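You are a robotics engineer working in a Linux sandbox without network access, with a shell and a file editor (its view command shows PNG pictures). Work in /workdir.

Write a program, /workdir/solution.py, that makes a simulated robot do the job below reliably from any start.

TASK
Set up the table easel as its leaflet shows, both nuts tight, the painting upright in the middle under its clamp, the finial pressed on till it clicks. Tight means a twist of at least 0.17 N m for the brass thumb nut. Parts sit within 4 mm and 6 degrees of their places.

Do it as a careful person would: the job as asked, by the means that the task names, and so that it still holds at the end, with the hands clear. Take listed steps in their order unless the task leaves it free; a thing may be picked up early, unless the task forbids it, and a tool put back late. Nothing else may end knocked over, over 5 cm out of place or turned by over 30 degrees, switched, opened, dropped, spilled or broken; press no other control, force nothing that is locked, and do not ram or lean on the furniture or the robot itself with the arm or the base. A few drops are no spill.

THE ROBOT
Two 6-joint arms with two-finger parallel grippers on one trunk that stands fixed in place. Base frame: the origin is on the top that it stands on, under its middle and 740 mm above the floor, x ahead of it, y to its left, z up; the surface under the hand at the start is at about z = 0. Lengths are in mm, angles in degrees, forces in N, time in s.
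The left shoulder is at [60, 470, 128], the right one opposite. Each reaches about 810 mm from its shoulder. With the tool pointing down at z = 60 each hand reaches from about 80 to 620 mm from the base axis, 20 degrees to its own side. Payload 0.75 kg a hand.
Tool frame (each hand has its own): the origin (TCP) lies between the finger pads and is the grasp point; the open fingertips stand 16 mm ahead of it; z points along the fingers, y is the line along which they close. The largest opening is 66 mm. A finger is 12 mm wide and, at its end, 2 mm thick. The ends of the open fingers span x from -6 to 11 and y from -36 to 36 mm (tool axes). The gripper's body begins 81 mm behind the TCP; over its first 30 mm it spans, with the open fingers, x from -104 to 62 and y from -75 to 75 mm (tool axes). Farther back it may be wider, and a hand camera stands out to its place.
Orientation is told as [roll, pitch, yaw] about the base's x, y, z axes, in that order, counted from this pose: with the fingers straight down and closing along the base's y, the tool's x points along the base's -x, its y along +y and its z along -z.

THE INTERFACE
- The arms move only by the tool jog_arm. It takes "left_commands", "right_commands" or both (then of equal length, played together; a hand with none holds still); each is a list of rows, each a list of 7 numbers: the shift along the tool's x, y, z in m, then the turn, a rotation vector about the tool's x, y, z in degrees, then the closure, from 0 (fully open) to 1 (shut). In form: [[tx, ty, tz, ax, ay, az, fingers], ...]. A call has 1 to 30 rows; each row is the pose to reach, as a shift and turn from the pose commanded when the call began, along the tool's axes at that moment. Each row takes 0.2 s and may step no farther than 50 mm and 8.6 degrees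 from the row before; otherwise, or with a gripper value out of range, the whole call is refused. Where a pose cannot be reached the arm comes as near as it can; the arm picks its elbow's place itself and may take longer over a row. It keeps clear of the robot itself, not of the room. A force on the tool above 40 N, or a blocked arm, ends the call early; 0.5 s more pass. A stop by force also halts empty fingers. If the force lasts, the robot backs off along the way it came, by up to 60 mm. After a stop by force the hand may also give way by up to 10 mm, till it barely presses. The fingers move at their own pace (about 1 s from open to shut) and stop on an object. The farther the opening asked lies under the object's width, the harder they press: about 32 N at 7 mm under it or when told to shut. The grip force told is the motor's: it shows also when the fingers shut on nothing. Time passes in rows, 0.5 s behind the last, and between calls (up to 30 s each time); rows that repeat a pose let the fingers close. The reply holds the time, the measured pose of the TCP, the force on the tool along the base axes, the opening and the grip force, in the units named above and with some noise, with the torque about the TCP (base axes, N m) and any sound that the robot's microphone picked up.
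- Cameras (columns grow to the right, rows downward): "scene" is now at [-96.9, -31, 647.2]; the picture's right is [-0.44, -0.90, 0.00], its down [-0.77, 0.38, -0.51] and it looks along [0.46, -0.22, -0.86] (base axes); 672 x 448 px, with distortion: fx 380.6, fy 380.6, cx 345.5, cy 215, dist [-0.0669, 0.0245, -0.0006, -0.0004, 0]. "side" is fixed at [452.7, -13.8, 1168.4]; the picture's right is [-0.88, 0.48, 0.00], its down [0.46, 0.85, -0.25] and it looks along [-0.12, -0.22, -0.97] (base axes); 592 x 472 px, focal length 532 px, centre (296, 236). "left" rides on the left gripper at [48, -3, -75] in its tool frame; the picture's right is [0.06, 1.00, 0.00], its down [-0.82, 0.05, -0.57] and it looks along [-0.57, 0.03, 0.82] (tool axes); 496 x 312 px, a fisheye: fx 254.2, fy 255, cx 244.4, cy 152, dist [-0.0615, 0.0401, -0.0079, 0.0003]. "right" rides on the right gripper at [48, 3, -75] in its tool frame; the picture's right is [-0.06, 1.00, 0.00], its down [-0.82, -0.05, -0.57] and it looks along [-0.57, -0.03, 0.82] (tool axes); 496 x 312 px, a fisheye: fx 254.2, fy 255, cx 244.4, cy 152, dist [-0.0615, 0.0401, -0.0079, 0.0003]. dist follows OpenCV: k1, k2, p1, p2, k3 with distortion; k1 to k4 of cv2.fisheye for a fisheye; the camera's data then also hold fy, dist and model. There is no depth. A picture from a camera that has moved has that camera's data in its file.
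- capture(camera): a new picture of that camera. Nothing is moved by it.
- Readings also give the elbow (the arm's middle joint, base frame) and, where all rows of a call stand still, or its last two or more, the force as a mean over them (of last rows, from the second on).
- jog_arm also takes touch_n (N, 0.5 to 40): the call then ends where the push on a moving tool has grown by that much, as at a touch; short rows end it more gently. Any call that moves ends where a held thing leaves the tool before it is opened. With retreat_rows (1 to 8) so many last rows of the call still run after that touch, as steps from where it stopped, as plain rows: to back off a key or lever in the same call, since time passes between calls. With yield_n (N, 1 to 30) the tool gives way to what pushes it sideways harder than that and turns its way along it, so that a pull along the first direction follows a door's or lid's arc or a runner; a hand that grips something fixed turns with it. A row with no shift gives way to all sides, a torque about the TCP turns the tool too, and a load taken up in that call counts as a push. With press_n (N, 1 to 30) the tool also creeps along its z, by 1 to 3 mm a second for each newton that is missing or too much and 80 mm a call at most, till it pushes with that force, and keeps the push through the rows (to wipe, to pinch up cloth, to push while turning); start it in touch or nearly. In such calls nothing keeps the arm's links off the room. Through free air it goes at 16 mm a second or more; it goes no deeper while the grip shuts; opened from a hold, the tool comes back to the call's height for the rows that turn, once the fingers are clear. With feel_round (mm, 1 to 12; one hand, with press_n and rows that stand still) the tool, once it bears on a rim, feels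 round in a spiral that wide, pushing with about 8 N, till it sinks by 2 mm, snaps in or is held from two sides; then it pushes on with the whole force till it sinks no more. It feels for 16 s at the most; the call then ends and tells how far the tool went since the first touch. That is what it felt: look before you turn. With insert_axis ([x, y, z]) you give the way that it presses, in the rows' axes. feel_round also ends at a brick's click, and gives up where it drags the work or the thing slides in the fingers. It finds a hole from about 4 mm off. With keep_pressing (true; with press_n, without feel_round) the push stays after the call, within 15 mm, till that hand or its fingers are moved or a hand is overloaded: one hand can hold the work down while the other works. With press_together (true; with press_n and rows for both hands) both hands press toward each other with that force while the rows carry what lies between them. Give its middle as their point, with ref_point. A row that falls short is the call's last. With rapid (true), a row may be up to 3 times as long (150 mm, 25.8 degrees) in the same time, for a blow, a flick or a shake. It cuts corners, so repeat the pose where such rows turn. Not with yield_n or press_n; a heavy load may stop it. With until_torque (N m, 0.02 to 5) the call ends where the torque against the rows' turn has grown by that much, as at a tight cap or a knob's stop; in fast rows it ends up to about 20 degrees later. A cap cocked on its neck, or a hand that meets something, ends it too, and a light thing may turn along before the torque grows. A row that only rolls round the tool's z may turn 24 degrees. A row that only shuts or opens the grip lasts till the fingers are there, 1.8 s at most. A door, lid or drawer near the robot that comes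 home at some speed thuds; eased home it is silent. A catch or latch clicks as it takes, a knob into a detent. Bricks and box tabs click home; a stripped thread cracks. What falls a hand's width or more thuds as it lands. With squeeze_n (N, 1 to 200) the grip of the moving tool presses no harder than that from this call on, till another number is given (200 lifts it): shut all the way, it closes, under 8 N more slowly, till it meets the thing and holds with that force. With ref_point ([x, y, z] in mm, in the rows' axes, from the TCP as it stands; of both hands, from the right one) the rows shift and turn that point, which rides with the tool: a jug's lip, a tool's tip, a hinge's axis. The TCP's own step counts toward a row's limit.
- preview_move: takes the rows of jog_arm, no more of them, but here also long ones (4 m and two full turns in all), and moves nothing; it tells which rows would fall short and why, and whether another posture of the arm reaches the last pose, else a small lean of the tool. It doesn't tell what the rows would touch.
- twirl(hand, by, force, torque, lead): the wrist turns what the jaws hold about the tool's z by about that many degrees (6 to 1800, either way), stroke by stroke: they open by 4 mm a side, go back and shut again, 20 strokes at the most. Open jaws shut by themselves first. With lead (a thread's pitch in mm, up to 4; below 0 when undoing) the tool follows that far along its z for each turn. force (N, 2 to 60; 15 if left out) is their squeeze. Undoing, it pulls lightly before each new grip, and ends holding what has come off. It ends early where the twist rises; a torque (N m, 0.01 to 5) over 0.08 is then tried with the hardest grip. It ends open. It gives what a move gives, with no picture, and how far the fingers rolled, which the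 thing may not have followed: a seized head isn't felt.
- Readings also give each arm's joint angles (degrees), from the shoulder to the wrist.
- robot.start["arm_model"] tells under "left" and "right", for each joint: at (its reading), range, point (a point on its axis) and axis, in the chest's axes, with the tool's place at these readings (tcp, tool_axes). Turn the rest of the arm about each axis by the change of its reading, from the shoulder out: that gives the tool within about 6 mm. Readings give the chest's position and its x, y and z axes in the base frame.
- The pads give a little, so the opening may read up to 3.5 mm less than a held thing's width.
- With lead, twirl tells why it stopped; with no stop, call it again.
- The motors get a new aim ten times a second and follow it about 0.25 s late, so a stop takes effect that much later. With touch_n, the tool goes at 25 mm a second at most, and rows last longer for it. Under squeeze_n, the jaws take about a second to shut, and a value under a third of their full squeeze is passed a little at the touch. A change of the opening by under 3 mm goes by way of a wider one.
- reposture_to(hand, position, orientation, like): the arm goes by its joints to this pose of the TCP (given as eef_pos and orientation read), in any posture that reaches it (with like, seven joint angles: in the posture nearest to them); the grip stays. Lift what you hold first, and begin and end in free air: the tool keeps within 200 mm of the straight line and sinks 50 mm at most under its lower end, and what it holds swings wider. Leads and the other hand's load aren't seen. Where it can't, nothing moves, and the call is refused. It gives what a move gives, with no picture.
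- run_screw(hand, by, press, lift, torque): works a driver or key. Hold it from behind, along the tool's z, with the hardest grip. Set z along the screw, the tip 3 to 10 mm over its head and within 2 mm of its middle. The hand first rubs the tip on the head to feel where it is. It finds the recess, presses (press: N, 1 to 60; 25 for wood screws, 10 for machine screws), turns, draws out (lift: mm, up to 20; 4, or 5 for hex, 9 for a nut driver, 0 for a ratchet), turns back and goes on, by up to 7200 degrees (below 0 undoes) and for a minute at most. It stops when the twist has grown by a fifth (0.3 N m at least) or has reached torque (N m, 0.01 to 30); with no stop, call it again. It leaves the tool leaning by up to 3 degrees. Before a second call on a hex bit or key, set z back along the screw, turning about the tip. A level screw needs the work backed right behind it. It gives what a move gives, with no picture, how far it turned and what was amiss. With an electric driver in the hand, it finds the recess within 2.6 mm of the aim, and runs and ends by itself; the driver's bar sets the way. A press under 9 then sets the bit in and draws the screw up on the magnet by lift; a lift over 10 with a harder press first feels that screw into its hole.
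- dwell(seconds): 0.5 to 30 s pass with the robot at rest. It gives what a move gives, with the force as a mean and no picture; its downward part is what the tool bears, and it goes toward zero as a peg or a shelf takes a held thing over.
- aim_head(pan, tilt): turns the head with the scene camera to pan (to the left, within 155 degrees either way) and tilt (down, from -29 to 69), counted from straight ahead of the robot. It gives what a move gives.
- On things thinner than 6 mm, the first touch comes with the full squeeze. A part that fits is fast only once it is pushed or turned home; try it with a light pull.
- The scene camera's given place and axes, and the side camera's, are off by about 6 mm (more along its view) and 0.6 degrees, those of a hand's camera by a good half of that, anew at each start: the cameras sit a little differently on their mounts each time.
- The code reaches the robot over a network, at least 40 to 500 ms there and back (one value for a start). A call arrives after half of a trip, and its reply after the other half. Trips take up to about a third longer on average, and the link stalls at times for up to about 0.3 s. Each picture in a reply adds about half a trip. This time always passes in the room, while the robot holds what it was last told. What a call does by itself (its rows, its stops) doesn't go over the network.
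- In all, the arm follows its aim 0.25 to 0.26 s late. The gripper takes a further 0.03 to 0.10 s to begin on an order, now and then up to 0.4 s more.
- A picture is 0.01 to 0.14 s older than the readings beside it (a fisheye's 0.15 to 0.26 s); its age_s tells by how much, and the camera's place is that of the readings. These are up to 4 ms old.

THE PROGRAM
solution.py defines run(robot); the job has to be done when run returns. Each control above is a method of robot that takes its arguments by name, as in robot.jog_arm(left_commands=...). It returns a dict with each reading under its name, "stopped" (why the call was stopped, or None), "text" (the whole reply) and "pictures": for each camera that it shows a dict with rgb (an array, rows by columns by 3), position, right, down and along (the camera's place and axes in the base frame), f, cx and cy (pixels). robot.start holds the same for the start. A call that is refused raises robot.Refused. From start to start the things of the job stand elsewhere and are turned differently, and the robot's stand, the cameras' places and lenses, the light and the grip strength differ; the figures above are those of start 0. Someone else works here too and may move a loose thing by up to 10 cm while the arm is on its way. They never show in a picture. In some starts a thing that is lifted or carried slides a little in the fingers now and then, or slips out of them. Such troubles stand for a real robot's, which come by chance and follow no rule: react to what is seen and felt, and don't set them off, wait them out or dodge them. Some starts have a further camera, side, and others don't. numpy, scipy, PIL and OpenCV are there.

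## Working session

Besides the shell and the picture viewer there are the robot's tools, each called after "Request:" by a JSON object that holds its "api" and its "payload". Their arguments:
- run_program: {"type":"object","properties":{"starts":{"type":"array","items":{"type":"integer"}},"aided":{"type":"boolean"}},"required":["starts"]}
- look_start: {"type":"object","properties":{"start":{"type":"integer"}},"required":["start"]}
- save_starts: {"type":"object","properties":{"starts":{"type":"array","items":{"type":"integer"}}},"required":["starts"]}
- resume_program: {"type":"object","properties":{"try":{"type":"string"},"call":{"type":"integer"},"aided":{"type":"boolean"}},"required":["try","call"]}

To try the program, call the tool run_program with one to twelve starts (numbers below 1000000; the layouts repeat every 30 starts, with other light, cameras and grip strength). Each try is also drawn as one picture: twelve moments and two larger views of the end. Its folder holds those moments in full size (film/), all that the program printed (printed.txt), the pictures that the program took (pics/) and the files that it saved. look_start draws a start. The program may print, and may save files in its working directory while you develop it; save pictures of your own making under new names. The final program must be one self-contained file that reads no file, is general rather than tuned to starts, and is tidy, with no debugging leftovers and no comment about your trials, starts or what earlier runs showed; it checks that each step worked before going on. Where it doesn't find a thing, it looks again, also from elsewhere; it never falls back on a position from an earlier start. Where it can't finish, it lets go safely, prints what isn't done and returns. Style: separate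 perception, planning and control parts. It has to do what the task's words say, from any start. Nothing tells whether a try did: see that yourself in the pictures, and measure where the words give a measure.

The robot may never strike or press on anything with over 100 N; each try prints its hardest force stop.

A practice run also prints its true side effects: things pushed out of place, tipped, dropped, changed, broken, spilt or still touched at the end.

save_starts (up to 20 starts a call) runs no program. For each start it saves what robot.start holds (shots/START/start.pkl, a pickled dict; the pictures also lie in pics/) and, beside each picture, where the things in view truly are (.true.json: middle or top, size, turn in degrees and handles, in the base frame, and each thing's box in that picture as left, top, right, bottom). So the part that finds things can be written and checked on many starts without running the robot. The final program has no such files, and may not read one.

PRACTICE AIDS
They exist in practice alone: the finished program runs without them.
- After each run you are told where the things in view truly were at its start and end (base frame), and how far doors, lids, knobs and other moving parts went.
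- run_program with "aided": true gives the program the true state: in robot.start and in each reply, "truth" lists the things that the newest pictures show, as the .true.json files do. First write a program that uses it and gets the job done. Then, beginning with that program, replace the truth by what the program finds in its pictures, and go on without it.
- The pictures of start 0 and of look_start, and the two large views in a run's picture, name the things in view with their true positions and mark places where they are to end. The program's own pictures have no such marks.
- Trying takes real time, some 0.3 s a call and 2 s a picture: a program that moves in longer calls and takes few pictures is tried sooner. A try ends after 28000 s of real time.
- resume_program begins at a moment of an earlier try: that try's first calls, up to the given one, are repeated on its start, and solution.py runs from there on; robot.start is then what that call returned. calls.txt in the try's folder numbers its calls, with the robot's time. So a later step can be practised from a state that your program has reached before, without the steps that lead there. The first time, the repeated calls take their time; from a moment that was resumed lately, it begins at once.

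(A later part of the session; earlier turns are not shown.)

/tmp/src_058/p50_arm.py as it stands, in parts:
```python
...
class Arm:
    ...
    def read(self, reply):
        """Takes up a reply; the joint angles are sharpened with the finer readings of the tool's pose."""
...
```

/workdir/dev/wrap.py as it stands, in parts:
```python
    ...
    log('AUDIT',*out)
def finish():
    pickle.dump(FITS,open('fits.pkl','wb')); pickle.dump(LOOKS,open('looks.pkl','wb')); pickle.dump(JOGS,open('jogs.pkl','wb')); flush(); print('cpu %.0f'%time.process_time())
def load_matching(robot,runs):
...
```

```bash
cd /workdir; cat solution.py; cat src/p70_job.py; cat src/p60_fitter.py
```

```text
import sys; sys.path.insert(0,'/workdir/dev')
import drops
def run(robot):
    drops.go(robot,[(0,0),(1,0),(2,0),(3,0),(4,1),(5,0),(6,1),(7,1),(12,1)])
# ----------------------------------------------------------------------------
# Control: the job, step by step, and what is done after a setback
# ----------------------------------------------------------------------------
ATTEMPTS = 8


class Job(Fitter):
    def __init__(self, robot):
        super().__init__(robot)
        self.done, self.retried = [], None

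    def persist(self, action, remedy=None):
        """Carries out an action, after each setback anew with a remedy before it; tells whether it succeeded."""
        for attempt in range(ATTEMPTS):
            try:
                if attempt and remedy:
                    remedy()
                action()
                return True
            except Exception as setback:
                self.report(setback)
        return False

    def mount(self, step):
        """Puts a step's part on the easel, unless it is there, and sees that it sits as it should."""
        if step.name not in self.easel:
            if not self.arm.held:
                self.fetch(step)
            self.put_on(self.arm, step)
        thing = self.easel[step.name]
        self.place = thing.frame[:3, 3]
        for _ in range(3):
            if self.inspect(self.arm, thing):
                self.done.append(step.name)
                return
            self.reseat(self.arm, thing)
        raise Setback("the %s doesn't come down to its seat" % step.name)

    def check_hold(self, step):
        """Lets go of a part that is on the easel, and notes where one was lost that has left the fingers."""
        arm, thing = self.arm, self.arm.held
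        arm.open_to(0)
        if thing.step:
            self.let_go(arm)
        elif not arm.has_hold:
            arm.held, self.place = None, thing.frame[:3, 3]
            off_seat = apply(inverse(seat_for(step, self.easel)), self.place)
            if thing.kind is step.kind and np.hypot(*off_seat[:2]) < 10 and off_seat[2] < step.entry + 10:
                self.room.attach(thing, step)
            else:
                self.room.lose(thing)

    def withdraw(self, step):
        """Draws the hand up into free air; at the easel, the way that the step's part goes in."""
        arm = self.arm
        is_at_easel = arm.load.at(arm.tool).gap(Bulk.joined(thing.bulk for thing in self.easel.values())) < 8
        up = seat_for(step, self.easel)[:3, 2] if is_at_easel else Z
        for _ in range(14):
            load = arm.load.at(arm.tool)
            if min(load.gap(Planner(arm, self.room).obstacles), load.lowest()) > 8:
                return
            is_cramped = arm.leeway(arm.joints, arm.opening) < 5
            outward = unit((arm.tool[:3, 3] - SHOULDER[arm.side]) * (1, 1, 0)) * is_cramped
            arm.move(moved(arm.tool, 14 * up + 7 * outward), pace=4, is_free=False)

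    def put_aside(self):
        """Sets the held part down wherever that is easiest."""
        arm, planner = self.arm, Planner(self.arm, self.room)
        spots = spots_for(planner, self.room, arm.held)
        costs = [planner.seating(on_table(arm.held.kind, spot), spot, arm.in_hand, arm.width).cost for spot in spots]
        if min(costs, default=np.inf) < np.inf:
            self.set_down(arm, spots[int(np.argmin(costs))])
        else:
            self.lay_down(arm)

    def recover(self, step):
        """Gets to a known state after a setback. A part that is still held gets one more try, then is taken anew."""
        arm, base = self.arm, self.easel["base"]
        if arm.held:
            self.check_hold(step)
        self.withdraw(step)
        if base.is_rough:
            self.look_down(arm, base.frame[:3, 3])
        if arm.held and arm.held.kind is step.kind and arm.held is not self.retried:
            self.retried = arm.held
        elif arm.held:
            self.retried = None
            self.put_aside()
        elif step.name not in self.easel:
            self.look_for(step.kind, self.place)

    def build(self):
        """Goes through the leaflet's steps, as long as each part gets onto the easel."""
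        self.raise_arms()
        if self.persist(self.survey):
            for step in STEPS:
                self.persist(functools.partial(self.mount, step), functools.partial(self.recover, step))
                if step.name not in self.easel:
                    self.persist(functools.partial(self.give_up, step))
                    return

    def give_up(self, step):
        """Leaves the hand in use empty and in free air."""
        if self.arm.held:
            self.check_hold(step)
        self.withdraw(step)
        if self.arm.held:
            self.put_aside()

    def clear_hands(self):
        for arm in self.arms.values():
            self.park(arm)


def run(robot):
    job = Job(robot)
    job.build()
    job.persist(job.clear_hands)
    undone = [step.name for step in STEPS if step.name not in job.done]
    print("Not done: " + ", ".join(undone) if undone else "The easel is set up.")
# ----------------------------------------------------------------------------
# Control: picking parts up and fitting them
# ----------------------------------------------------------------------------
SEARCH_SPIRAL = [0.42 * np.sqrt(max(count - 1, 0)) * np.array([np.cos(2.4 * count), np.sin(2.4 * count)])
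                 for count in range(24)]
RUB = 5.0
# The wrist's angles at the start and the end of a stroke on a nut.
STROKE = (-160, 135)
# Twists (N m) as they are read: the least that a nut has to stand, and the one at which the turning ends.
TIGHT, TIGHT_ENOUGH = 0.22, 0.28
# How far a part may have sunk and pivoted in the fingers, the likeliest first.
SLIPS = [(0, 0), (7, 0), (14, 0), (21, 0), (-6, 0), *itertools.product((0, -6, 8), (10, -10)), (0, 20), (0, -20)]


def pivoted(in_hand, angle):
    return pose(PINCH) @ spin(Y, angle) @ pose(-PINCH) @ in_hand


class Fitter(Scout):
    """Handles the parts with the arm in use; place is where the part in question was last."""

    def __init__(self, robot):
        super().__init__(robot)
        self.place = np.zeros(3)

    def fetch(self, step):
        """Gets a part for the step into a hand; on the way, it or another one may have to be put aside."""
        sighted = None
        for _ in range(20):
            plan = choose_work(self.arms, self.room, step)
            if plan is NO_PLAN:
                break
            arm, self.place = self.use(plan.side), plan.thing.frame[:3, 3]
            try:
                if plan.spot is None:
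                    self.take_over(arm)
                if sighted != (arm, plan.thing):
                    arm.set_opening(plan.opening)
                    self.go(arm, Planner(arm, self.room, plan.thing).first_look(plan))
                    self.sight(arm, plan.thing)
                    sighted = arm, plan.thing
                    continue
                above = self.grip(arm, plan)
            except FellShort as setback:
                self.report(setback)
                continue
            arm.move(moved(arm.tool, 8 * unit((above - arm.tool)[:3, 3])), pace=4, is_free=False)
            arm.move(above, pace=8)
            if plan.spot is None:
                return
            self.set_down(arm, plan.spot)
            sighted = None
        raise Setback("no grasp was found")

    def grip(self, arm, plan):
        """Takes hold of a part; tells the pose above it that the hand came from."""
        thing, in_part = plan.thing, inverse(plan.thing.frame) @ plan.tool
        thing.failed_picks.append(plan.tool)
        arm.set_opening(plan.opening)
        self.go(arm, posture(arm.side, clear_above(thing, plan.tool)))
        self.sight(arm, thing, is_near=True)
        tool = thing.frame @ in_part
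        above = clear_above(thing, tool)
        if not arm.may_reach(above, tool):
            raise FellShort("the robot keeps its hand off the %s" % thing.kind.name)
        unloaded = arm.force
        arm.move(above, moved(tool, 5 * unit((above - tool)[:3, 3])), pace=9)
        if np.linalg.norm(arm.miss(tool)[:3]) < 14 or (arm.force - unloaded)[2] < 4:
            arm.settle(tool, tolerance=0.9, pace=4)
        miss = arm.miss(tool)
        if np.hypot(*miss[:2]) > 3 or abs(miss[2]) > 5.5:
            arm.move(above, is_free=False)
            raise Setback("the fingers didn't get down to the %s" % thing.kind.name)
        in_hand, arm.width = inverse(arm.tool) @ thing.frame, plan.grasp.width
        arm.open_to(0)
        if not arm.has_hold:
            arm.open_to(plan.opening)
            arm.move(above)
            raise Setback("the fingers didn't close on the %s" % thing.kind.name)
        thing.failed_picks.clear()
        thing.holder = thing.step and thing.holder
        arm.hold(thing, shift(y=-apply(in_hand @ in_part, PINCH)[1]) @ in_hand)
        return above

    def let_go(self, arm, clear=HOVER):
        """Opens the fingers and draws them off the part, by so much at least."""
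        thing, arm.held = arm.held, None
        start, up = arm.tool, way_up(thing.frame)
        arm.set_opening(opening_for(arm.width, RELEASE_PLAY))
        arm.follow([arm.joints] * 3, is_free=False)
        arm.move(moved(start, up * max(clear, clear_height(thing.kind, arm.in_hand, up @ thing.frame[:3, :3]))), pace=9)

    def set_down(self, arm, spot):
        """Puts the held part on the table, or into a hole of the rack."""
        thing, step = arm.held, on_table(arm.held.kind, spot)
        like, _ = self.seating(arm, step, spot)
        self.go(arm, posture(arm.side, raised(spot, step.entry + HOVER) @ like @ inverse(arm.in_hand)))
        with contextlib.suppress(Setback):
            self.measure_held(arm, arm.look())
        arm.settle(raised(spot, step.entry + 8) @ like, arm.in_hand, tolerance=0.8)
        if not is_hole(spot):
            arm.move(raised(spot, -1.5) @ like @ inverse(arm.in_hand), pace=3, is_free=False)
        elif not self.slide(arm, step, spot @ like, -1.5):
            raise Setback("the %s doesn't go into the rack" % thing.kind.name)
        if thing.frame[2, 3] > spot[2, 3] + 4.5:
            raise Setback("the %s doesn't come down on the table" % thing.kind.name)
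        self.let_go(arm)
        thing.frame = at_rest(spot) @ like
        if is_hole(spot):
            thing.holder, thing.is_rough = self.room.of_kind(RACK)[0], True
            self.look_down(arm, spot[:3, 3])

    def lay_down(self, arm):
        """Brings the held part down on the open table however it sits in the fingers, and sees how it comes to lie."""
        thing, tool = arm.held, Planner(arm, self.room).touchdown()
        if tool is None:
            raise Setback("no room was found for the %s" % thing.kind.name)
        self.go(arm, posture(arm.side, moved(tool, HOVER * Z)))
        arm.move(tool, pace=4, is_free=False)
        self.let_go(arm)
        self.room.lose(thing)
        self.look_down(arm, thing.middle * (1, 1, 0))

    def measure_held(self, arm, view):
        """Finds how the part really sits in the fingers: about as it was taken, or else it has slipped.
        A long one may also pivot between them little by little."""
        def fit_about(frame, doubt, tries):
            others = [thing for thing in self.easel.values() if thing is not arm.held]
            doubt = carried(doubt, pose(-PINCH) @ inverse(arm.tool) @ frame)
            return locate(view, arm.held.kind, frame, doubt, others, tries, rides_along=True)

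        firm = fit_about(arm.tool @ arm.as_taken, GRIP, 2)
        down = -Z + arm.tool[2, 1] * arm.tool[:3, 1]
        fits = []
        for sunk, pivot in SLIPS:
            if len(fits) < 2 or max(fit.share for fit in (firm, *fits)) < 0.62:
                fits.append(fit_about(moved(arm.tool @ pivoted(arm.in_hand, pivot), sunk * down), SLIP, 4))
        slipped = max(fits, key=lambda fit: fit.evidence)
        has_slipped = slipped.evidence > firm.evidence + 0.2 * slipped.count + 3
        fit = slipped if has_slipped else firm
        if fit.share < 0.45:
            raise Setback("the %s wasn't seen in the fingers" % arm.held.kind.name)
        arm.held.frame, arm.in_hand = fit.frame, inverse(arm.tool) @ fit.frame
        if has_slipped:
            arm.as_taken = arm.in_hand
        elif arm.held.kind.shape.radius > 50:
            arm.as_taken = pivoted(arm.as_taken, to_twist(arm.in_hand @ inverse(arm.as_taken))[4])

    def measure(self, arm, step, doubt):
        """Measures the held part, the base and the parts that guide the held one in one picture."""
        view, base = arm.look(), self.easel["base"]
        self.measure_held(arm, view)
        shows_base = self.room.measure_base(view, STEADY) or (base.is_rough and self.room.measure_base(view, NUDGED))
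        if base.is_rough:
            raise Setback("the easel isn't where it was seen")
        guides = [self.easel[name] for name, _ in step.gates if name != "base"]
        self.room.measure_guides(view, guides, doubt, shows_base)

    def seating(self, arm, step, seat, near=None):
        """The like turn in which the held part goes on its seat, and the height to let go at."""
        for slack in (0, -3):
            choice = Planner(arm, self.room, slack=slack).seating(step, seat, arm.in_hand, arm.width, near)
            if choice.label is not None:
                return choice.label
        raise Setback("the %s can't be seated as it is held" % step.name)

    def bring(self, arm, step):
        """Takes the held part to just above where it goes on; tells the step for its turn, and where to let go."""
        seat = seat_for(step, self.easel)
        like, release = self.seating(arm, step, seat)
        self.go(arm, Planner(arm, self.room).lookout(step, seat @ like, self.easel))
        self.measure(arm, step, PLAY)
        seat = seat_for(step, self.easel)
        like, release = self.seating(arm, step, seat, near=arm.tool)
        frames = (seat @ shift(z=step.entry + height) @ like for height in (HOVER, 7))
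        arm.move(*(frame @ inverse(arm.in_hand) for frame in frames), pace=10)
        return step._replace(place=step.place @ like), release

    def peck(self, arm, step, index, line):
        """Pushes the held part lightly at a gate; tells how far aside of the line it went in, None if it didn't."""
        below, inside = (mouth_frame(step, index, height) for height in (PECK_BELOW, PECK_INSIDE))
        unloaded = arm.force
        if arm.push(line, PECK_BELOW, below)[2] > -1.8 and (arm.force - unloaded) @ line[:3, 2] > 6:
            return None
        height = arm.push(line, PECK_INSIDE, inside)[2]
        if height > -1.8:
            return None
        if height > -3.5:
            arm.push(line, PECK_INSIDE - 2, inside)
        self.measure_held(arm, arm.look())
        miss = arm.miss(line, arm.in_hand @ inside)
        return miss[:2] if miss[2] < -3.5 else None

    def rub(self, arm, step, pressed):
        """From a pose of the tool in which the held part bears on a post, draws it to and fro in a zigzag: the post
        follows only as far as its play goes. Tells whether the step has such a post."""
        if not any(self.easel[name].kind is POST for name, _ in step.gates):
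            return False
        base = self.easel["base"].frame
        upright = step.place[0, 3] - (inverse(base) @ pressed @ arm.in_hand)[0, 3]
        ways = np.interp(np.arange(1, 19), (0, 5, 14, 18), (0, upright + RUB, upright - RUB, 0))
        zigzag = ((base @ BEAM)[:3, :3] @ (way, (-1) ** (count // 2), 0) for count, way in enumerate(ways))
        arm.move(*(moved(pressed, offset) for offset in zigzag), pressed, pace=5, is_free=False)
        return True

    def pass_gate(self, arm, step, index):
        """Feels the held part into a close fit; tells how far aside of the gate it went in."""
        above, below = (mouth_frame(step, index, height) for height in (PECK_ABOVE, PECK_BELOW))
        for aside in SEARCH_SPIRAL:
            line = gate_frame(step, index, self.easel) @ shift(*aside)
            arm.settle(line @ shift(z=PECK_ABOVE), arm.in_hand @ above, tolerance=0.6, pace=5)
            miss = self.peck(arm, step, index, line)
            if miss is None and self.rub(arm, step, line @ shift(z=PECK_BELOW) @ inverse(arm.in_hand @ below)):
                miss = self.peck(arm, step, index, line)
            if miss is not None:
                return aside + miss / 2
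            arm.push(line, PECK_ABOVE + 1, above, pace=4)
            self.measure(arm, step, PLAY / 9)
        raise Setback("the %s doesn't go in" % step.name)

    def slide(self, arm, step, line, bottom):
        """Slides the held part down a line's z to a height; where it binds, it is rubbed on, or else lifted and tried
        a little aside. Tells whether it got there."""
        for count, aside in enumerate(SEARCH_SPIRAL[1:7]):
            if count:
                arm.push(line, arm.miss(line, arm.in_hand)[2] + 3)
                self.measure_held(arm, arm.look())
            height = aim = arm.miss(line, arm.in_hand)[2]
            while height < aim + 3.5 and aim > bottom:
                aim = max(min(height, aim) - 9, bottom)
                height = arm.push(line @ shift(*aside), aim, pace=3)[2]
                if height > max(aim + 3.5, bottom + 4.5):
                    aim = height - 4.5
                    if self.rub(arm, step, line @ shift(*aside, aim) @ inverse(arm.in_hand)):
                        height = arm.miss(line, arm.in_hand)[2]
            if height < bottom + 4.5:
                return True
        return False

    def pass_gates(self, arm, step):
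        """Takes the held part through its gates; tells the line along which it has gone in."""
        aside = np.zeros(2)
        for index, (_, point) in enumerate(step.gates):
            seat, height = seat_for(step, self.easel), apply(inverse(step.place), point)[2]
            is_far = arm.miss(seat, arm.in_hand)[2] > height + 15
            if is_far and not self.slide(arm, step, seat @ shift(*aside), height + 8):
                raise Setback("the %s binds on its way down" % step.name)
            aside = self.pass_gate(arm, step, index) / len(step.gates)
        return seat_for(step, self.easel) @ shift(0 if step.kind is PAINTING else aside[0], aside[1])

    def lower(self, arm, step, line, release):
        """Takes the held part, which is through its gates, down to the height to let go at or as far as it goes."""
        if step.kind is PAINTING:
            arm.settle(line @ shift(z=2), arm.in_hand, tolerance=0.7, pace=3)
        self.slide(arm, step, line @ step.snug, release or -2.5)
        self.measure_held(arm, arm.look())
        miss = arm.miss(line, arm.in_hand)
        deepest_gate = min(apply(inverse(step.place), point)[2] for _, point in step.gates)
        if np.hypot(*miss[:2]) > 9 or miss[2] > deepest_gate - 2.5 or np.hypot(*miss[3:5]) > 8:
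            raise Setback("the %s has slid in the fingers instead of going in" % step.name)

    def press_on(self, arm, line):
        """Pushes the held finial down its dowel, a little harder each time, till it clicks."""
        for height in (1, -2, -4, -6, -8, -10):
            if not arm.has_clicked:
                arm.push(line, height)
        if not arm.has_clicked:
            self.room.detach(arm.held)
            raise Setback("the finial doesn't click")

    def regrip(self, arm, nut):
        """Lets go of a nut on its stud, winds the wrist back and takes the nut anew."""
        arm.held = None
        arm.open_to(opening_for(arm.width, RELEASE_PLAY))
        arm.roll(STROKE[0] - arm.joints[5], until_torque=0.25)
        fit = locate(arm.look(), NUT, nut.frame, spreads(1.5, 1.5, 1.5, 1, 1, 0.1), self.room.others(nut))
        seat = seat_for(nut.step, self.easel)
        across, back, height = apply(inverse(seat), fit.frame[:3, 3])
        if fit.share < 0.4 or np.hypot(across, back) > 7:
            raise Setback("the nut has left its stud")
        nut.frame = seat @ shift(across, back, max(height, 0))
        upright = turn(np.degrees(np.cross(arm.tool[:3, 2], -seat[:3, 2]))) @ arm.tool[:3, :3]
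        arm.settle(pose(apply(nut.frame, 21 * Z), upright), tolerance=0.6, pace=4)
        arm.open_to(0)
        arm.hold(nut, inverse(arm.tool) @ nut.frame)

    def tighten(self, arm):
        """Turns a nut that has begun to bear a little further; tells whether it stood against a firm twist."""
        twists = []
        while len(twists) < 10 and sum(twist > TIGHT_ENOUGH for twist in twists) < 2:
            arm.roll(3)
            twists.append(arm.twist)
        arm.roll(-2)
        return sorted(twists)[-2] > TIGHT

    def screw_on(self, arm):
        """Runs the held nut down its stud, stroke by stroke, till it is tight."""
        nut = arm.held
        for _ in range(20):
            try:
                arm.roll(STROKE[1] - arm.joints[5], until_torque=0.15)
            except Interrupted:
                if arm.has_hold and self.tighten(arm):
                    return
            self.regrip(arm, nut)
        raise Setback("the nut doesn't come tight")

    def fasten(self, arm, line):
        """Presses the finial on, or screws a nut tight if the wrist can turn it about its own axis."""
        thing = arm.held
        is_on_axis = np.hypot(*apply(arm.in_hand, 10 * Z)[:2]) < 2 and angle_between(arm.in_hand[:3, 2], -Z) < 6
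        if thing.kind is FINIAL:
            self.press_on(arm, line)
            thing.is_fast = True
        elif thing.kind is NUT and is_on_axis:
            self.screw_on(arm)
            thing.is_fast = True

    def put_on(self, arm, step):
        """Fits the held part to the easel, and lets go of it."""
        thing, arm.heard = arm.held, ""
        step, release = self.bring(arm, step)
        line = self.pass_gates(arm, step)
        if step.kind not in FASTENERS:
            self.lower(arm, step, line, release)
        self.room.attach(thing, step)
        self.fasten(arm, line)
        self.let_go(arm, step.entry + HOVER - release)

    def reseat(self, arm, thing):
        """Takes a part on the easel anew, and brings it the rest of its way."""
        step, seat, inspected = thing.step, seat_for(thing.step, self.easel), thing.frame
        planner = Planner(arm, self.room, thing, play=RELEASE_PLAY)
        plan = planner.transfer(thing, step, seat, dearest=0 if thing.kind is NUT else SURE_GRASP)
        if plan is NO_PLAN:
            raise Setback("no grasp was found")
        self.grip(arm, plan)
        like, release = self.seating(arm, step, seat, near=arm.tool)
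        if step.kind is PAINTING:
            arm.hold(thing, inverse(arm.tool) @ inspected)
            self.lower(arm, step, seat, release)
        elif step.kind not in FASTENERS:
            self.slide(arm, step, seat @ like @ step.snug, release or -2.5)
        self.fasten(arm, seat @ like)
        self.let_go(arm)
```

```bash
cd /workdir; cat src/p55_scout.py; cat src/p37_room.py
```

```text
# ----------------------------------------------------------------------------
# Control: moving through free air, and looking
# ----------------------------------------------------------------------------
LOOK_SPOTS = [np.array([x, y, 0.0]) for y in (-470, -330, -100, 80) for x in (330, 450, 200)]
# How high over its seat a part may show, and how far off the middle the painting.
SEATED, CENTRED = 2.8, 1.7


class Scout:
    """Leads the two arms about the room, and keeps the knowledge of the room up to date."""

    def __init__(self, robot):
        self.robot = robot
        self.arms = {side: Arm(robot, side) for side in SIDES}
        self.arm = self.builder = self.arms["right"]
        self.room, self.head_error = Room(), np.zeros(3)
        self.easel = self.room.easel

    def report(self, setback):
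        print("Setback: %s" % setback)

    def go(self, arm, joints, slack=0.0):
        if joints is None:
            raise Setback("a pose is out of reach")
        arm.regain_aim()
        planner = Planner(arm, self.room, slack=slack)
        route = planner.route(joints, caution=1.0) or planner.route(joints, caution=0.35)
        if route is None:
            raise Setback("no free way was found")
        arm.travel(route, functools.partial(planner.room_round, load=arm.load, opening=arm.widest_opening))
        if np.abs(arm.joints - joints).max() > 2.5:
            arm.lose_aim()
            raise FellShort("the arm fell short")
        arm.regain_aim()

    def park(self, arm):
        if np.abs(arm.joints - PARKED).max() > 3:
            self.go(arm, PARKED)

    def use(self, side):
        """Makes an arm ready for work, with the other one out of its way."""
        arm = self.arms[side]
        self.park(next(other for other in self.arms.values() if other is not arm))
        self.arm = arm
        if not arm.is_calibrated:
            self.calibrate(arm)
        return arm

    def raise_arms(self):
        """Takes the arms up from where they start, before anything is known of the room."""
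        for arm in self.arms.values():
            arm.regain_aim()
            rises = (arm.joints + (0, -shoulder, -elbow, 0, shoulder + elbow, 0)
                     for shoulder, elbow in np.linspace((0, 0), (30, 20), 16))
            raised = min(rises, key=lambda joints: abs(tool_at(arm.side, joints)[2, 3] - 310))
            arm.travel([arm.joints, np.clip(raised, *JOINT_RANGES.T), PARKED])

    def survey(self):
        """Finds the kit: first from the head, then more closely with a hand's camera."""
        for finder in self.head_views():
            if self.room.furnish(finder):
                self.room.wall = find_side_wall(finder)
                self.room.search(finder)
                return self.look_round([step.kind for step in STEPS])
        raise Setback("the base, the rack, the painting or the leaflet wasn't found")

    def head_views(self):
        """Pictures of the table from the head, in one turn of it after the other, with the arms out of the way."""
        for arm in self.arms.values():
            self.park(arm)
        for pan, tilt in ((-28, 58), (-12, 62), (-42, 54)):
            self.robot.aim_head(pan=pan, tilt=tilt)
            view = View(self.robot.capture(camera="scene")["pictures"]["scene"])
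            view.pose = moved(view.pose, self.head_error)
            finder = Finder(view, Bulk.joined([OTHER_KIT, *(arm.bulk for arm in self.arms.values())]))
            finder.add(*self.room.things)
            yield finder

    def calibrate(self, arm):
        """Looks at the base from the postures in which the arm is least sure of its camera."""
        base, is_first = self.easel["base"], not any(other.is_calibrated for other in self.arms.values())
        calibration = Calibration(arm.side, base.frame, (12, 12, 2) if is_first else (0.7, 0.7, 0.15))
        postures = Planner(arm, self.room, slack=15).viewpoints(apply(base.frame, 20 * Z), (270, 330))

        def worth(joints):
            doubt = np.linalg.slogdet(calibration.expected(joints - arm.offsets)[1])[1]
            return doubt - sweep(arm.side, arm.joints, joints) / 250 - strain(joints)

        arm.set_opening(FULL_OPENING)
        for _ in range(min(14, len(postures))):
            self.go(arm, postures.pop(int(np.argmax([worth(joints) for joints in postures]))), slack=12)
            if calibration.add(arm.look(), arm.reading, self.room.others(base)):
                arm.offsets, arm.mount, frame = calibration.unpacked(calibration.state)
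                if is_first:
                    self.head_error += self.room.shift_all(frame[:3, 3] - base.frame[:3, 3])
                    base.frame, base.is_rough = frame, False
            if len(calibration.sightings) >= 6 and calibration.fingers:
                arm.is_calibrated = True
                return
        raise Setback("the base wasn't seen well enough to calibrate the %s arm" % arm.side)

    def look_down(self, arm, spot):
        """Looks at a spot from above, measures what is in doubt there and notes missing parts."""
        if not arm.held:
            arm.set_opening(FULL_OPENING)
        joints = Planner(arm, self.room).overlook(spot)
        if joints is not None:
            self.go(arm, joints)
            finder = Finder(arm.look(), OTHER_KIT)
            self.room.measure_wall(finder.view)
            self.room.refresh(finder)
            self.room.question(finder.view)
            finder.add(*self.room.things)
            self.room.search(finder)

    def take_over(self, arm):
        """Has an arm measure the base anew if the other one worked on the easel last: each reckons a little amiss."""
        if arm is not self.builder:
            self.builder, self.easel["base"].is_rough = arm, True
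            self.look_down(arm, self.easel["base"].frame[:3, 3])

    def look_round(self, kinds):
        """Looks down on all that is in doubt, and further while parts of some kinds are missing."""
        arm, spots = self.use("right"), list(LOOK_SPOTS)
        while spots:
            rough = [thing.frame[:3, 3] for thing in self.room.things if thing.is_rough and thing.holder is None]
            worths = [sum(np.exp(-np.linalg.norm(place - spot) ** 3 / 150 ** 3) for place in rough) for spot in spots]
            if max(worths) < 0.6 and not set(kinds) & set(self.room.missing()):
                return
            self.look_down(arm, spots.pop(int(np.argmax(worths))))

    def look_for(self, kind, place):
        """Looks anew at what stands round a place; while a part of the kind is missing, also from elsewhere."""
        self.room.doubt(place, 100)
        self.room.handicaps.setdefault(kind, Room.MISLAID)
        for aside in ((0, 0), (70, 70), (-70, -70), (70, -70), (-70, 70)):
            self.look_down(self.arm, np.r_[place[:2] + aside, 0])
            if kind not in self.room.missing():
                return
        for finder in self.head_views():
            self.room.search(finder)
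            if kind not in self.room.missing():
                break
        self.look_round([kind])

    def sight(self, arm, thing, is_near=False):
        """Measures a part before it is gripped. One that has a holder is given up only when it is missed again."""
        if not self.room.confirm(Finder(arm.look()), thing, is_near):
            if thing.holder is None or thing.is_missed:
                self.room.forget(thing)
            thing.is_missed = thing.is_rough = True
            raise Setback("the %s isn't where it was seen" % thing.kind.name)
        thing.is_missed = False

    def offset_on_easel(self, view, thing):
        """How far a part's middle is off that of its seat in a picture, along its axes; None if it doesn't show."""
        shows_base = self.room.measure_base(view, NUDGED)
        seat, middle = seat_for(thing.step, self.easel), thing.kind.shape.centre
        fit = locate(view, thing.kind, seat, seating_doubt(thing.kind)[0], self.room.others(thing), 6, shows_base)
        if fit.share < 0.5 or fit.count < 20:
            return None
        thing.frame = fit.frame
        if thing.kind is LEDGE:
            self.room.measure_guides(view, self.room.of_kind(POST), PLAY, shows_base)
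        return apply(inverse(seat) @ fit.frame, middle) - middle

    def inspect(self, arm, thing):
        """Looks at a part on the easel from aside; tells whether it sits as it should. The painting, and a part that
        seems to stand proud, are looked at again till two looks agree. The finial shows only from above, so its click
        has to vouch for its height."""
        arm.set_opening(FULL_OPENING)
        highest = np.inf if thing.kind is FINIAL else SEATED
        thing.frame, offsets = seat_for(thing.step, self.easel), []
        for joints in Planner(arm, self.room).inspections(thing, self.easel)[:5]:
            self.go(arm, joints)
            offset = self.offset_on_easel(arm.look(), thing)
            if offset is not None:
                is_plain = thing.kind is not PAINTING and (offset[2] < highest or not thing.is_fast)
                agrees = any(np.abs(offset - other)[::2].max() < 1.5 for other in offsets)
                offsets.append(offset)
                if agrees or is_plain and len(offsets) == 1:
                    break
        if not offsets:
            self.room.forget(thing)
            raise Setback("the %s isn't seen on the easel" % thing.kind.name)
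        across, back, height = np.median(offsets, axis=0)
        is_well = height < highest and thing.is_fast and (thing.kind is not PAINTING or abs(across) < CENTRED)
        thing.frame = seat_for(thing.step, self.easel) @ (np.eye(4) if is_well else shift(across, back, max(height, 0)))
        return is_well
# ----------------------------------------------------------------------------
# Perception: what stands where
# ----------------------------------------------------------------------------
OTHER_KIT = Bulk.of([(150, 700), (290, 700), (0, 85)], [(350, 700), (245, 290), (0, 85)])
# The back wall, the head with its pole and foot, the other kit's end of the table, and the arms' pedestals.
FIXTURES = Bulk.joined([Bulk.of([(720, 900), (-900, 900), (0, 1200)], [(-50, 50), (-50, 50), (0, 35)],
                                [(-150, 26), (-40, 40), (0, 900)], [(-200, 20), (-130, 110), (560, 900)]),
                        OTHER_KIT, *(PEDESTAL_BULK.at(pose(shoulder)) for shoulder in SHOULDER.values())])
WALL_FOOT = Wires([[(x, 0, 0), (x + 100, 0, 0)] for x in range(-200, 300, 100)])


class Room:
    """The fixtures, the things on the table, and by their names the parts of the easel as far as it is built."""

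    FOUND = 1.25
    # The handicaps of tumbled poses: for a part that has only gone from its place, and for one that has fallen.
    MISLAID, FALLEN = 0.25, 0.04

    def __init__(self):
        self.things, self.easel, self.mistakes, self.handicaps = [], {}, [], {}
        self.wall, self.wall_margin = lying(250, -680, 0), 25.0

    @property
    def fixtures(self):
        return Bulk.joined([FIXTURES, Bulk.of([(-900, 700), (-300, self.wall_margin), (0, 1200)]).at(self.wall)])

    def others(self, *but):
        return [thing for thing in self.things if thing not in but]

    def of_kind(self, kind):
        return [thing for thing in self.things if thing.kind is kind]

    def missing(self):
        """The kinds of the kit's parts whose place isn't known, large ones first."""
        wanted = collections.Counter(step.kind for step in STEPS)
        wanted.subtract(thing.kind for thing in self.things)
        return sorted(wanted.elements(), key=lambda kind: -np.prod(kind.shape.high - kind.shape.low))

    def empty_places(self, kind):
        """The holders' places for a kind of part that nothing is known to stand in, each with its holder."""
        places = [(holder.frame @ place, holder) for holder in self.things
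                  for part, place in CONTENTS.get(holder.kind, ()) if part is kind]
        taken = [thing.frame[:3, 3] for thing in self.things if thing.kind.grasps]
        return [(frame, holder) for frame, holder in places
                if all(np.linalg.norm(foot - frame[:3, 3]) > 20 for foot in taken)]

    def leaning_places(self):
        """The ways to put a brush into an empty wide hole of the rack, each with the rack."""
        return [(hole @ lean, rack) for hole, rack in self.empty_places(POST) for lean in LEANS]

    def move(self, thing, frame):
        """Notes a thing's new frame; what stands in or on it goes along."""
        for rider in self.things:
            if rider.holder is thing:
                rider.frame = frame @ inverse(thing.frame) @ rider.frame
        thing.frame = frame

    def shift_all(self, offset):
        """Corrects all that was seen from the head by the same offset, and tells it."""
        self.wall = moved(self.wall, offset)
        for thing in self.things:
            thing.frame = moved(thing.frame, offset)
        return offset

    def note(self, finder, kind, frame, holder=None):
        thing = Thing(kind, frame, holder)
        self.things.append(thing)
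        finder.add(thing)
        return thing

    def attach(self, thing, step):
        """Notes that a part is on the easel."""
        thing.step, thing.holder = step, self.easel["base"]
        self.easel[step.name] = thing
        self.handicaps.pop(thing.kind, None)

    def detach(self, thing):
        del self.easel[thing.step.name]
        thing.step = thing.holder = None

    def forget(self, thing):
        """Notes that a part isn't where it was thought to be."""
        self.things.remove(thing)
        self.mistakes.append(thing)
        if thing.step:
            self.detach(thing)
            self.handicaps[thing.kind] = self.FALLEN

    def lose(self, thing):
        """Notes that a part has left the fingers, and may lie on any side."""
        self.things.remove(thing)
        self.handicaps[thing.kind] = self.FALLEN

    def doubt(self, place, radius):
        """Notes that what stands on the table round a place has to be looked at anew."""
        for thing in self.things:
            away = np.linalg.norm(thing.frame[:2, 3] - place[:2]) - thing.kind.shape.radius
            if thing.holder is None and away < radius:
                thing.is_rough = thing.kind is not LEAFLET

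    def furnish(self, finder):
        """Finds the base, the rack, the painting on its stand and the leaflet; tells whether all are known now."""
        facing = [spin(Z, yaw) for yaw in range(-130, -49, 5)]
        for kind, looks, poses in ((BASE, BASE, upright_poses(BASE)), (RACK, FULL_RACK, upright_poses(FULL_RACK)),
                                   (STAND, FULL_STAND, facing), (LEAFLET, LEAFLET, facing)):
            found = Find(0.0, None) if self.of_kind(kind) else finder.find(looks, poses)
            if found.merit > self.FOUND - 0.15:
                thing = self.note(finder, kind, found.frame)
                for part, place in CONTENTS.get(kind, ()):
                    self.note(finder, part, found.frame @ place, thing)
                if kind is BASE:
                    self.easel["base"], thing.step = thing, BASE_STEP
        return all(self.of_kind(kind) for kind in (BASE, RACK, STAND, LEAFLET))

    def find_part(self, finder, kind, near=None, reach=0):
        """The best fit of a part in the poses that it may have got into; anywhere, or in the stead of a thing."""
        handicap = self.handicaps.get(kind)
        if handicap == self.FALLEN:
            finder = finder.for_fallen(kind, self.others(near))
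        return finder.find_part(kind, handicap, round_about(near.middle, reach) if near else TABLE)

    def search(self, finder):
        """Notes the missing parts that show. A find counts less where one was mistaken before."""
        for kind in self.missing():
            if self.search_holders(finder, kind):
                continue
            found = self.find_part(finder, kind)
            if found.merit > self.FOUND:
                mistakes = sum(is_alike(kind, old.frame, found.frame) for old in self.mistakes if old.kind is kind)
                if found.merit - 0.15 * mistakes > self.FOUND:
                    self.note(finder, kind, found.frame)

    def question(self, view):
        """Notes a loose thing anew if it looks more like a missing part than like the one that it was taken for."""
        for thing in [thing for thing in self.things if thing.is_loose]:
            kinds = [kind for kind in dict.fromkeys(self.missing()) if kind is not thing.kind]
            finder = Finder(view, OTHER_KIT) if kinds else None
            if finder and finder.shown(thing.kind, thing.frame, self.others(thing))[1] > 0.8:
                finder.add(*self.others(thing))
                finds = [(self.find_part(finder, kind, thing, 15), kind) for kind in kinds]
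                found, kind = max(finds, key=lambda pair: pair[0].merit)
                if found.merit > max(self.FOUND, finder.verified(thing.kind, thing.frame).merit + 0.1):
                    self.forget(thing)
                    self.note(finder, kind, found.frame)

    def search_holders(self, finder, kind):
        """Notes a missing part if it shows in the rack or on the stand; tells whether it did."""
        places = self.empty_places(kind)
        if kind.shape is BRUSH_SHAPE:
            places += [(at_rest(spot), rack) for spot, rack in self.leaning_places()]
        matches = [(*self.match(finder, Thing(kind, frame), [frame], 4, 2), holder) for frame, holder in places]
        matches = [(fit, holder) for fit, colour, holder in matches
                   if colour > 0.2 and fit.share > 0.7 and fit.count > 30]
        if matches:
            fit, holder = max(matches, key=lambda match: match[0].evidence)
            self.note(finder, kind, fit.frame, holder)
        return bool(matches)

    def match(self, finder, thing, frames, across, yaw):
        """The best fit of a thing about some frames, and how much of it has its colour there."""
        others = self.others(thing)
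        fits = (locate(finder.view, thing.kind, frame, lying_doubt(frame, across, yaw), others, 6) for frame in frames)
        fit = max(fits, key=lambda fit: fit.evidence)
        return fit, finder.colour_share(thing.kind, fit.frame, others)

    def confirm(self, finder, thing, is_near=False):
        """Measures a thing anew in a hand's view; tells whether it showed about where it was thought to be."""
        if thing.kind in self.handicaps and thing.is_loose and not is_near:
            found = self.find_part(finder, thing.kind, thing, 25)
            thing.frame = found.frame if found.merit > self.FOUND - 0.15 else thing.frame
        yaws = MISTAKABLE.get(thing.kind, (0,)) if thing.is_rough and thing.frame[2, 2] > 0.9 else (0,)
        fit, colour = self.match(finder, thing, [thing.frame @ spin(Z, yaw) for yaw in yaws],
                                 *((2, 2) if is_near else (10, 7) if thing.is_rough else (5, 4)))
        fewest = 35 if colour < 0.2 and thing.holder is None else 12
        if fit.count < fewest or fit.share < 0.66 - 0.36 * colour:
            return False
        self.move(thing, fit.frame)
        thing.is_rough = False
        return True

    def follow(self, finder, thing):
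        """Finds the base, the rack or the stand anew, as it may have been pushed aside with what it holds."""
        finder = Finder(finder.view, OTHER_KIT)
        finder.add(*(other for other in self.others(thing) if other.holder is not thing))
        is_full = thing.kind is STAND and any(painting.holder is thing for painting in self.of_kind(PAINTING))
        poses = [spin(Z, yaw_of(thing.frame) + yaw) for yaw in range(-40, 41, 5)]
        found = finder.find(FULL_STAND if is_full else thing.kind, poses, round_about(thing.middle, 140))
        if found.merit > self.FOUND:
            self.move(thing, found.frame)
            self.confirm(finder, thing)

    def refresh(self, finder):
        """Measures the things in doubt that a hand's view shows well; forgets loose parts that are gone."""
        for thing in [thing for thing in self.things if thing.is_rough]:
            _, share = finder.shown(thing.kind, thing.frame, self.others(thing))
            if share > (0.8 if thing.kind.grasps else 0.25) and not self.confirm(finder, thing):
                if thing.kind in (BASE, RACK, STAND):
                    self.follow(finder, thing)
                elif thing.is_loose:
                    self.forget(thing)

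    def measure_wall(self, view):
        """Measures the side wall's foot more closely, if that hasn't been done and the view shows it."""
        if self.wall_margin < 10:
            return
        to_camera = inverse(view.pose)
        blockers = view.blockers + [(thing.kind.shape, to_camera @ thing.frame) for thing in self.things]
        fit = search_shape(view, WALL_FOOT, to_camera @ self.wall, spreads(0.1, 15, 0.1, 0.1, 0.1, 1), blockers)
        if fit.share > 0.58 and fit.count > 50:
            self.wall, self.wall_margin = view.pose @ fit.frame, 8.0 if fit.share > 0.8 else 11.0

    def measure_base(self, view, doubt):
        """Finds the base anew in a picture, and with it all that stands on it; tells whether it showed.
        If much of it should have shown and didn't, it is in doubt."""
        base = self.easel["base"]
        fit = locate(view, BASE, lying(*base.frame[:2, 3], yaw_of(base.frame)), doubt, self.others(base))
        if fit.share < 0.55 or fit.count < 60 and fit.evidence < 15:
            base.is_rough |= 0 < fit.share < 0.4 and fit.count / fit.share > 200
            return False
        self.move(base, fit.frame)
        base.is_rough = False
        return True

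    def measure_guides(self, view, guides, doubt, shows_base):
        """Measures how some parts on the easel stand, as far as a picture shows them.
        Those that rest on both posts lie level; the mast's dowel hardly stands out from it."""
        for guide in guides:
            freedom = spreads(1, 1, 1, 1, 0.05 if guide.kind in (LEDGE, RAIL) else 1, 1)
            fit = locate(view, guide.kind, guide.frame, doubt * freedom, self.others(guide), rides_along=shows_base)
            if fit.share > 0.6 and fit.count > 12 or guide.kind is MAST and fit.share > 0.5 and fit.count > 24:
                guide.frame = fit.frame
```

```bash
cd /workdir; cat dev/wrap.py | head -120
```

```text
"""Development harness: logging, overlays, checkpoints."""
import lib as L, pickle, time, os, traceback, numpy as np, cv2
from lib import *
class Proxy:
    def __init__(s,robot,n=0): s.r,s.n,s.start,s.t,s.truth=robot,n,robot.start,robot.start.get('t',0),robot.start.get('truth')
    step=None
    def __getattr__(s,name):
        f=getattr(s.r,name)
        if name=='Refused': return f
        def call(**k):
            s.n+=1; r=f(**k); s.t=r.get('t',s.t); s.last=r
            if r.get('pictures'): s.pic=list(r['pictures'].values())[0]
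            if r.get('truth') and r.get('pictures'): s.truth=r['truth']
            extra=[l for l in r['text'].split('\n') if l.strip() and not any(l.startswith(w) for w in ('t:','left_','right_','chest','head pan')) and 'joints allow' not in l]
            if extra and name not in('capture','aim_head','preview_move'): log('   reply',name,' / '.join(extra)[:400])
            return r
        return call
MISS=True; P=None; FILE=None
def log(*a):
    global FILE
    if FILE is None: FILE=open('log.txt','w')
    print('[%d %.0fs]'%(P.n,P.t),*[np.round(x,1) if isinstance(x,np.ndarray) else round(float(x),2) if isinstance(x,(float,np.floating)) else x for x in a],file=FILE,flush=True)
def kindof(shape): return next((k.name for k in vars(L).values() if isinstance(k,Kind) and k.shape is shape),'fingers')
VIEWS=[]; FITS=[]; JOGS=[]; LOOKS=[]; KINDS={id(k):n for n,k in vars(L).items() if isinstance(k,Kind)}
def flush():
    while VIEWS:
        n,v,items=VIEWS.pop(0)
        im=cv2.resize((255*(v.rgb[:,:,::-1]/255)**.8).astype(np.uint8),None,fx=2,fy=2,interpolation=cv2.INTER_CUBIC)
        for i,(sh,fr,bl) in enumerate(items):
            Q,_,_=visible_edges(v,sh,fr,bl)
            if len(Q):
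                for u in (v.project(apply(fr,Q))+.5)*2-.5: cv2.circle(im,(int(u[0]*16),int(u[1]*16)),13,[(255,0,0),(0,0,255),(0,200,0),(255,0,255),(255,255,0)][i%5],-1,cv2.LINE_AA,4)
        cv2.imwrite('dbg_%03d.jpg'%n,im[::-1,::-1] if v.fisheye else im,[cv2.IMWRITE_JPEG_QUALITY,92])
def install():
    s0=L.search_shape
    def search(view,shape,guess,cov,blockers=(),tries=3,**k):
        f=s0(view,shape,guess,cov,blockers,tries,**k)
        if getattr(L,'QUIET',False): return f
        if not VIEWS or VIEWS[-1][1] is not view: flush(); VIEWS.append((P.n,view,[]))
        FITS.append(dict(n=P.n,pic=P.pic,pose=view.pose,kind=kindof(shape),guess=guess,cov=cov,fit=tuple(f),blockers=[(kindof(a) if a not in FINGERS else FINGERS.index(a),b) for a,b in blockers]))
        VIEWS[-1][2].append((shape,f.frame,blockers))
        if shape is not OPEN_FINGERS: log('   fit',kindof(shape),'%.2f/%d'%(f.share,f.count),to_twist(inverse(guess)@f.frame))
        return f
    L.search_shape=search
    def traced(cls,name,show):
        f=getattr(cls,name)
        def g(self,*a,**k):
            r=f(self,*a,**k); show(self,r,*a,**k); return r
        setattr(cls,name,g)
    cw=L.choose_work
    def choose_work(arms,room,st):
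        r=cw(arms,room,st)
        if r.thing: log(' work',r.thing.kind.name,r.thing.frame[:3,3].round(),r.side,'cost',r.cost,'tilt',round(np.degrees(np.arctan2(r.grasp.tool[2,0],-r.grasp.tool[2,2]))),'w',r.grasp.width,'open',r.opening,'relay %s'%r.spot[:3,3].round() if r.spot is not None else '')
        return r
    L.choose_work=choose_work
    def report(j,e):
        log('SETBACK',e)
        if not isinstance(e,Setback): log(traceback.format_exc()[-700:])
    Job.report=report
    m0_=Job.mount
    def mount(j,st):
        i=[s.name for s in STEPS].index(st.name)
        if getattr(P,'step',None)!=i: P.step=i; save(j,i); log('STEP',i,st.name)
        m0_(j,st)
    Job.mount=mount
    traced(Scout,'survey',lambda j,r:log('missing',[k.name for k in j.room.missing()],'rough',[t.kind.name for t in j.room.things if t.is_rough and not t.holder],'wall',j.room.wall[1,3].round(),j.room.wall_margin))
    fi=Finder.__init__
    def finit(f,view,hiding=Bulk()):
        fi(f,view,hiding); LOOKS.append(dict(n=P.n,pic=P.pic,pose=view.pose,doubt=view.doubt,blockers=[(FINGERS.index(a),b) for a,b in view.blockers],hiding=(hiding.frames,hiding.halves),things=[(KINDS[id(t.kind)],t.frame,t.is_rough) for t in P.job.room.things]))
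    Finder.__init__=finit
    ff=Finder.find
    def find(f,kind,*a):
        L.QUIET=True; r=ff(f,kind,*a); L.QUIET=False
        if r.frame is not None:
            log('  find',kind.name,r.merit,r.frame[:3,3].round(),round(yaw_of(r.frame)),'up',r.frame[2,:3])
            if not VIEWS or VIEWS[-1][1] is not f.view: flush(); VIEWS.append((P.n,f.view,[]))
            VIEWS[-1][2].append((kind.shape,f.to_camera@r.frame,[]))
        return r
    Finder.find=find
    traced(Room,'confirm',lambda rm,r,f,th,*a,**k:log('  confirm',th.kind.name,r,'colour %.2f'%f.colour_share(th.kind,th.frame,rm.others(th)),th.frame[:2,3].round(),round(yaw_of(th.frame))))
    traced(Job,'calibrate',lambda j,r,arm:log(' calibrated',arm.offsets,to_twist(inverse(NOMINAL_MOUNT[arm.side])@arm.mount),j.easel['base'].frame[:3,3],yaw_of(j.easel['base'].frame)))
    traced(Job,'grip',lambda j,r,arm,plan:log(' picked',arm.opening,'q',arm.joints.round()))
    traced(Job,'bring',lambda j,r,arm,st:log(' brought; release',r[1],'q',arm.joints.round()))
    traced(Arm,'jog',lambda a,r,*x,**k:JOGS.append(dict(n=P.n,t=P.t,side=a.side,aim=a.aim,reading=a.reading,offsets=a.offsets,F=np.r_[a.reply[a.side+'_force'],a.reply[a.side+'_wrist_torque']],trim=a.trim.copy())))
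    traced(Arm,'push',lambda a,r,line,h,*x,**k:MISS and (h<5 or abs(r[2]-h)>2.5) and log('     push',h,'->',r[:3],'F',np.array(a.reply[a.side+'_force']).round()))
    traced(Job,'rub',lambda j,r,arm,st,pr:r and log('     rub ->',arm.miss(pr@arm.in_hand,arm.in_hand)[:3],'F',np.array(arm.reply[arm.side+'_force']).round()))
    traced(Job,'offset_on_easel',lambda j,r,*a:r is not None and log(' SEATED',r[0],r[1],r[2]))
    mh=Job.measure_held
    def measure_held(j,arm,view):
        t=arm.as_taken; mh(j,arm,view)
        if arm.as_taken is arm.in_hand: log('   SLIPPED',to_twist(pose(-PINCH)@arm.as_taken@inverse(t)@pose(PINCH)))
    Job.measure_held=measure_held
    traced(Job,'regrip',lambda j,r,arm,nut:log('  regrip',apply(inverse(seat_for(nut.step,j.easel)),nut.frame[:3,3])))
    traced(Arm,'roll',lambda a,r,ang,**k:abs(ang)<5 and log('  twist %.2f'%a.twist,a.joints[5]))
    traced(Arm,'may_reach',lambda a,r,*x:r or log('  may not reach'))
    m0=Arm.miss
    def miss(self,frame,in_hand=np.eye(4)):
        r=m0(self,frame,in_hand)
        if self.held and MISS==2: log('     miss',r,'F',np.array(self.reply[self.side+'_force']).round(),self.opening)
        return r
    Arm.miss=miss
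def save(job,i):
    class Pk(pickle.Pickler):
        def persistent_id(s,o):
            if o is P: return 'robot'
            if isinstance(o,Kind): return KINDS[id(o)]
    for a in job.arms.values(): a.heard=''
    with open('ck_%s.pkl'%i,'wb') as f: Pk(f).dump((P.n,job))
    log('== checkpoint',i)
def load(robot,path):
    global P
    P=Proxy(robot)
    class Up(pickle.Unpickler):
        def persistent_load(s,n): return P if n=='robot' else getattr(L,n)
    P.n,job=Up(open(path,'rb')).load(); P.job=job
    return job
def begin(robot):
    global P
    P=Proxy(robot); P.job=Job(P); return P.job
def steps(job,a,b,only=None):
```

```bash
cd /workdir; sed -n 120,160p dev/wrap.py; python3 - <<'EOF'
s=open('/workdir/dev/wrap.py').read()
s=s.replace("if r.get('truth') and r.get('pictures'): s.truth=r['truth']","if r.get('truth') and r.get('pictures'): s.truth=r['truth']; TRUTHS[s.n]=r['truth']")
s=s.replace("MISS=True; P=None; FILE=None","MISS=True; P=None; FILE=None; TRUTHS={}")
s=s.replace("def finish():","def finish():\n    pickle.dump(TRUTHS,open('truths.pkl','wb'))") if "def finish():\n" in s else s
open('/workdir/dev/wrap.py','w').write(s)
EOF
grep -n "TRUTHS" dev/wrap.py; cd dev; python3 -c "import drops"
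```

```text
def steps(job,a,b,only=None):
    try:
        if a<0: job.raise_arms(); job.persist(job.survey); a=0
        for i in only or range(a,b):
            st=STEPS[i]; job.persist(functools.partial(job.mount,st),functools.partial(job.recover,st))
            if st.name not in job.easel: job.persist(functools.partial(job.give_up,st)); break
        else: save(job,b)
        if b==15: job.persist(job.clear_hands)
        log('DONE',len(job.done))
        if P.truth: audit(job)
    except Exception: log(traceback.format_exc()[-900:])
    finish()
def audit(job):
    from truth import NAMES
    P.aim_head(pan=-28,tilt=58); P.capture(camera='scene'); T=P.truth
    b=next(t for t in T if t['name']=='easel base'); B=lying(*b['centre'][:2],b['yaw']); out=[]
    for st in STEPS:
        if st.name not in job.easel: continue
        want=apply(st.place,st.kind.shape.centre)
        es=[(apply(inverse(B),t['centre'])-want,t) for t in T if t['name'] in NAMES and NAMES[t['name']].shape is st.kind.shape]
        if not es: out.append(st.name+' unseen'); continue
        e,t=min(es,key=lambda e:np.linalg.norm(e[0]))
        if np.linalg.norm(e)>2 or st.kind is PAINTING: out.append('%s %s'%(st.name,e.round(1).tolist()))
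    log('AUDIT',*out)
def finish():
    pickle.dump(FITS,open('fits.pkl','wb')); pickle.dump(LOOKS,open('looks.pkl','wb')); pickle.dump(JOGS,open('jogs.pkl','wb')); flush(); print('cpu %.0f'%time.process_time())
def load_matching(robot,runs):
    import glob
    best=None
    for r in runs:
        for f in glob.glob(f'/workdir/runs/{r}/ck_*.pkl'):
            job=load(robot,f); d=sum(np.abs(np.array(a.reply[a.side+'_eef_pos'])-robot.start[a.side+'_eef_pos']).sum() for a in job.arms.values())
            if best is None or d<best[0]: best=(d,f)
    job=load(robot,best[1]); job.next=int(best[1].split('ck_')[1][:-4]); log('loaded',*best); return job
13:            if r.get('truth') and r.get('pictures'): s.truth=r['truth']; TRUTHS[s.n]=r['truth']
18:MISS=True; P=None; FILE=None; TRUTHS={}
145:    pickle.dump(TRUTHS,open('truths.pkl','wb'))
```

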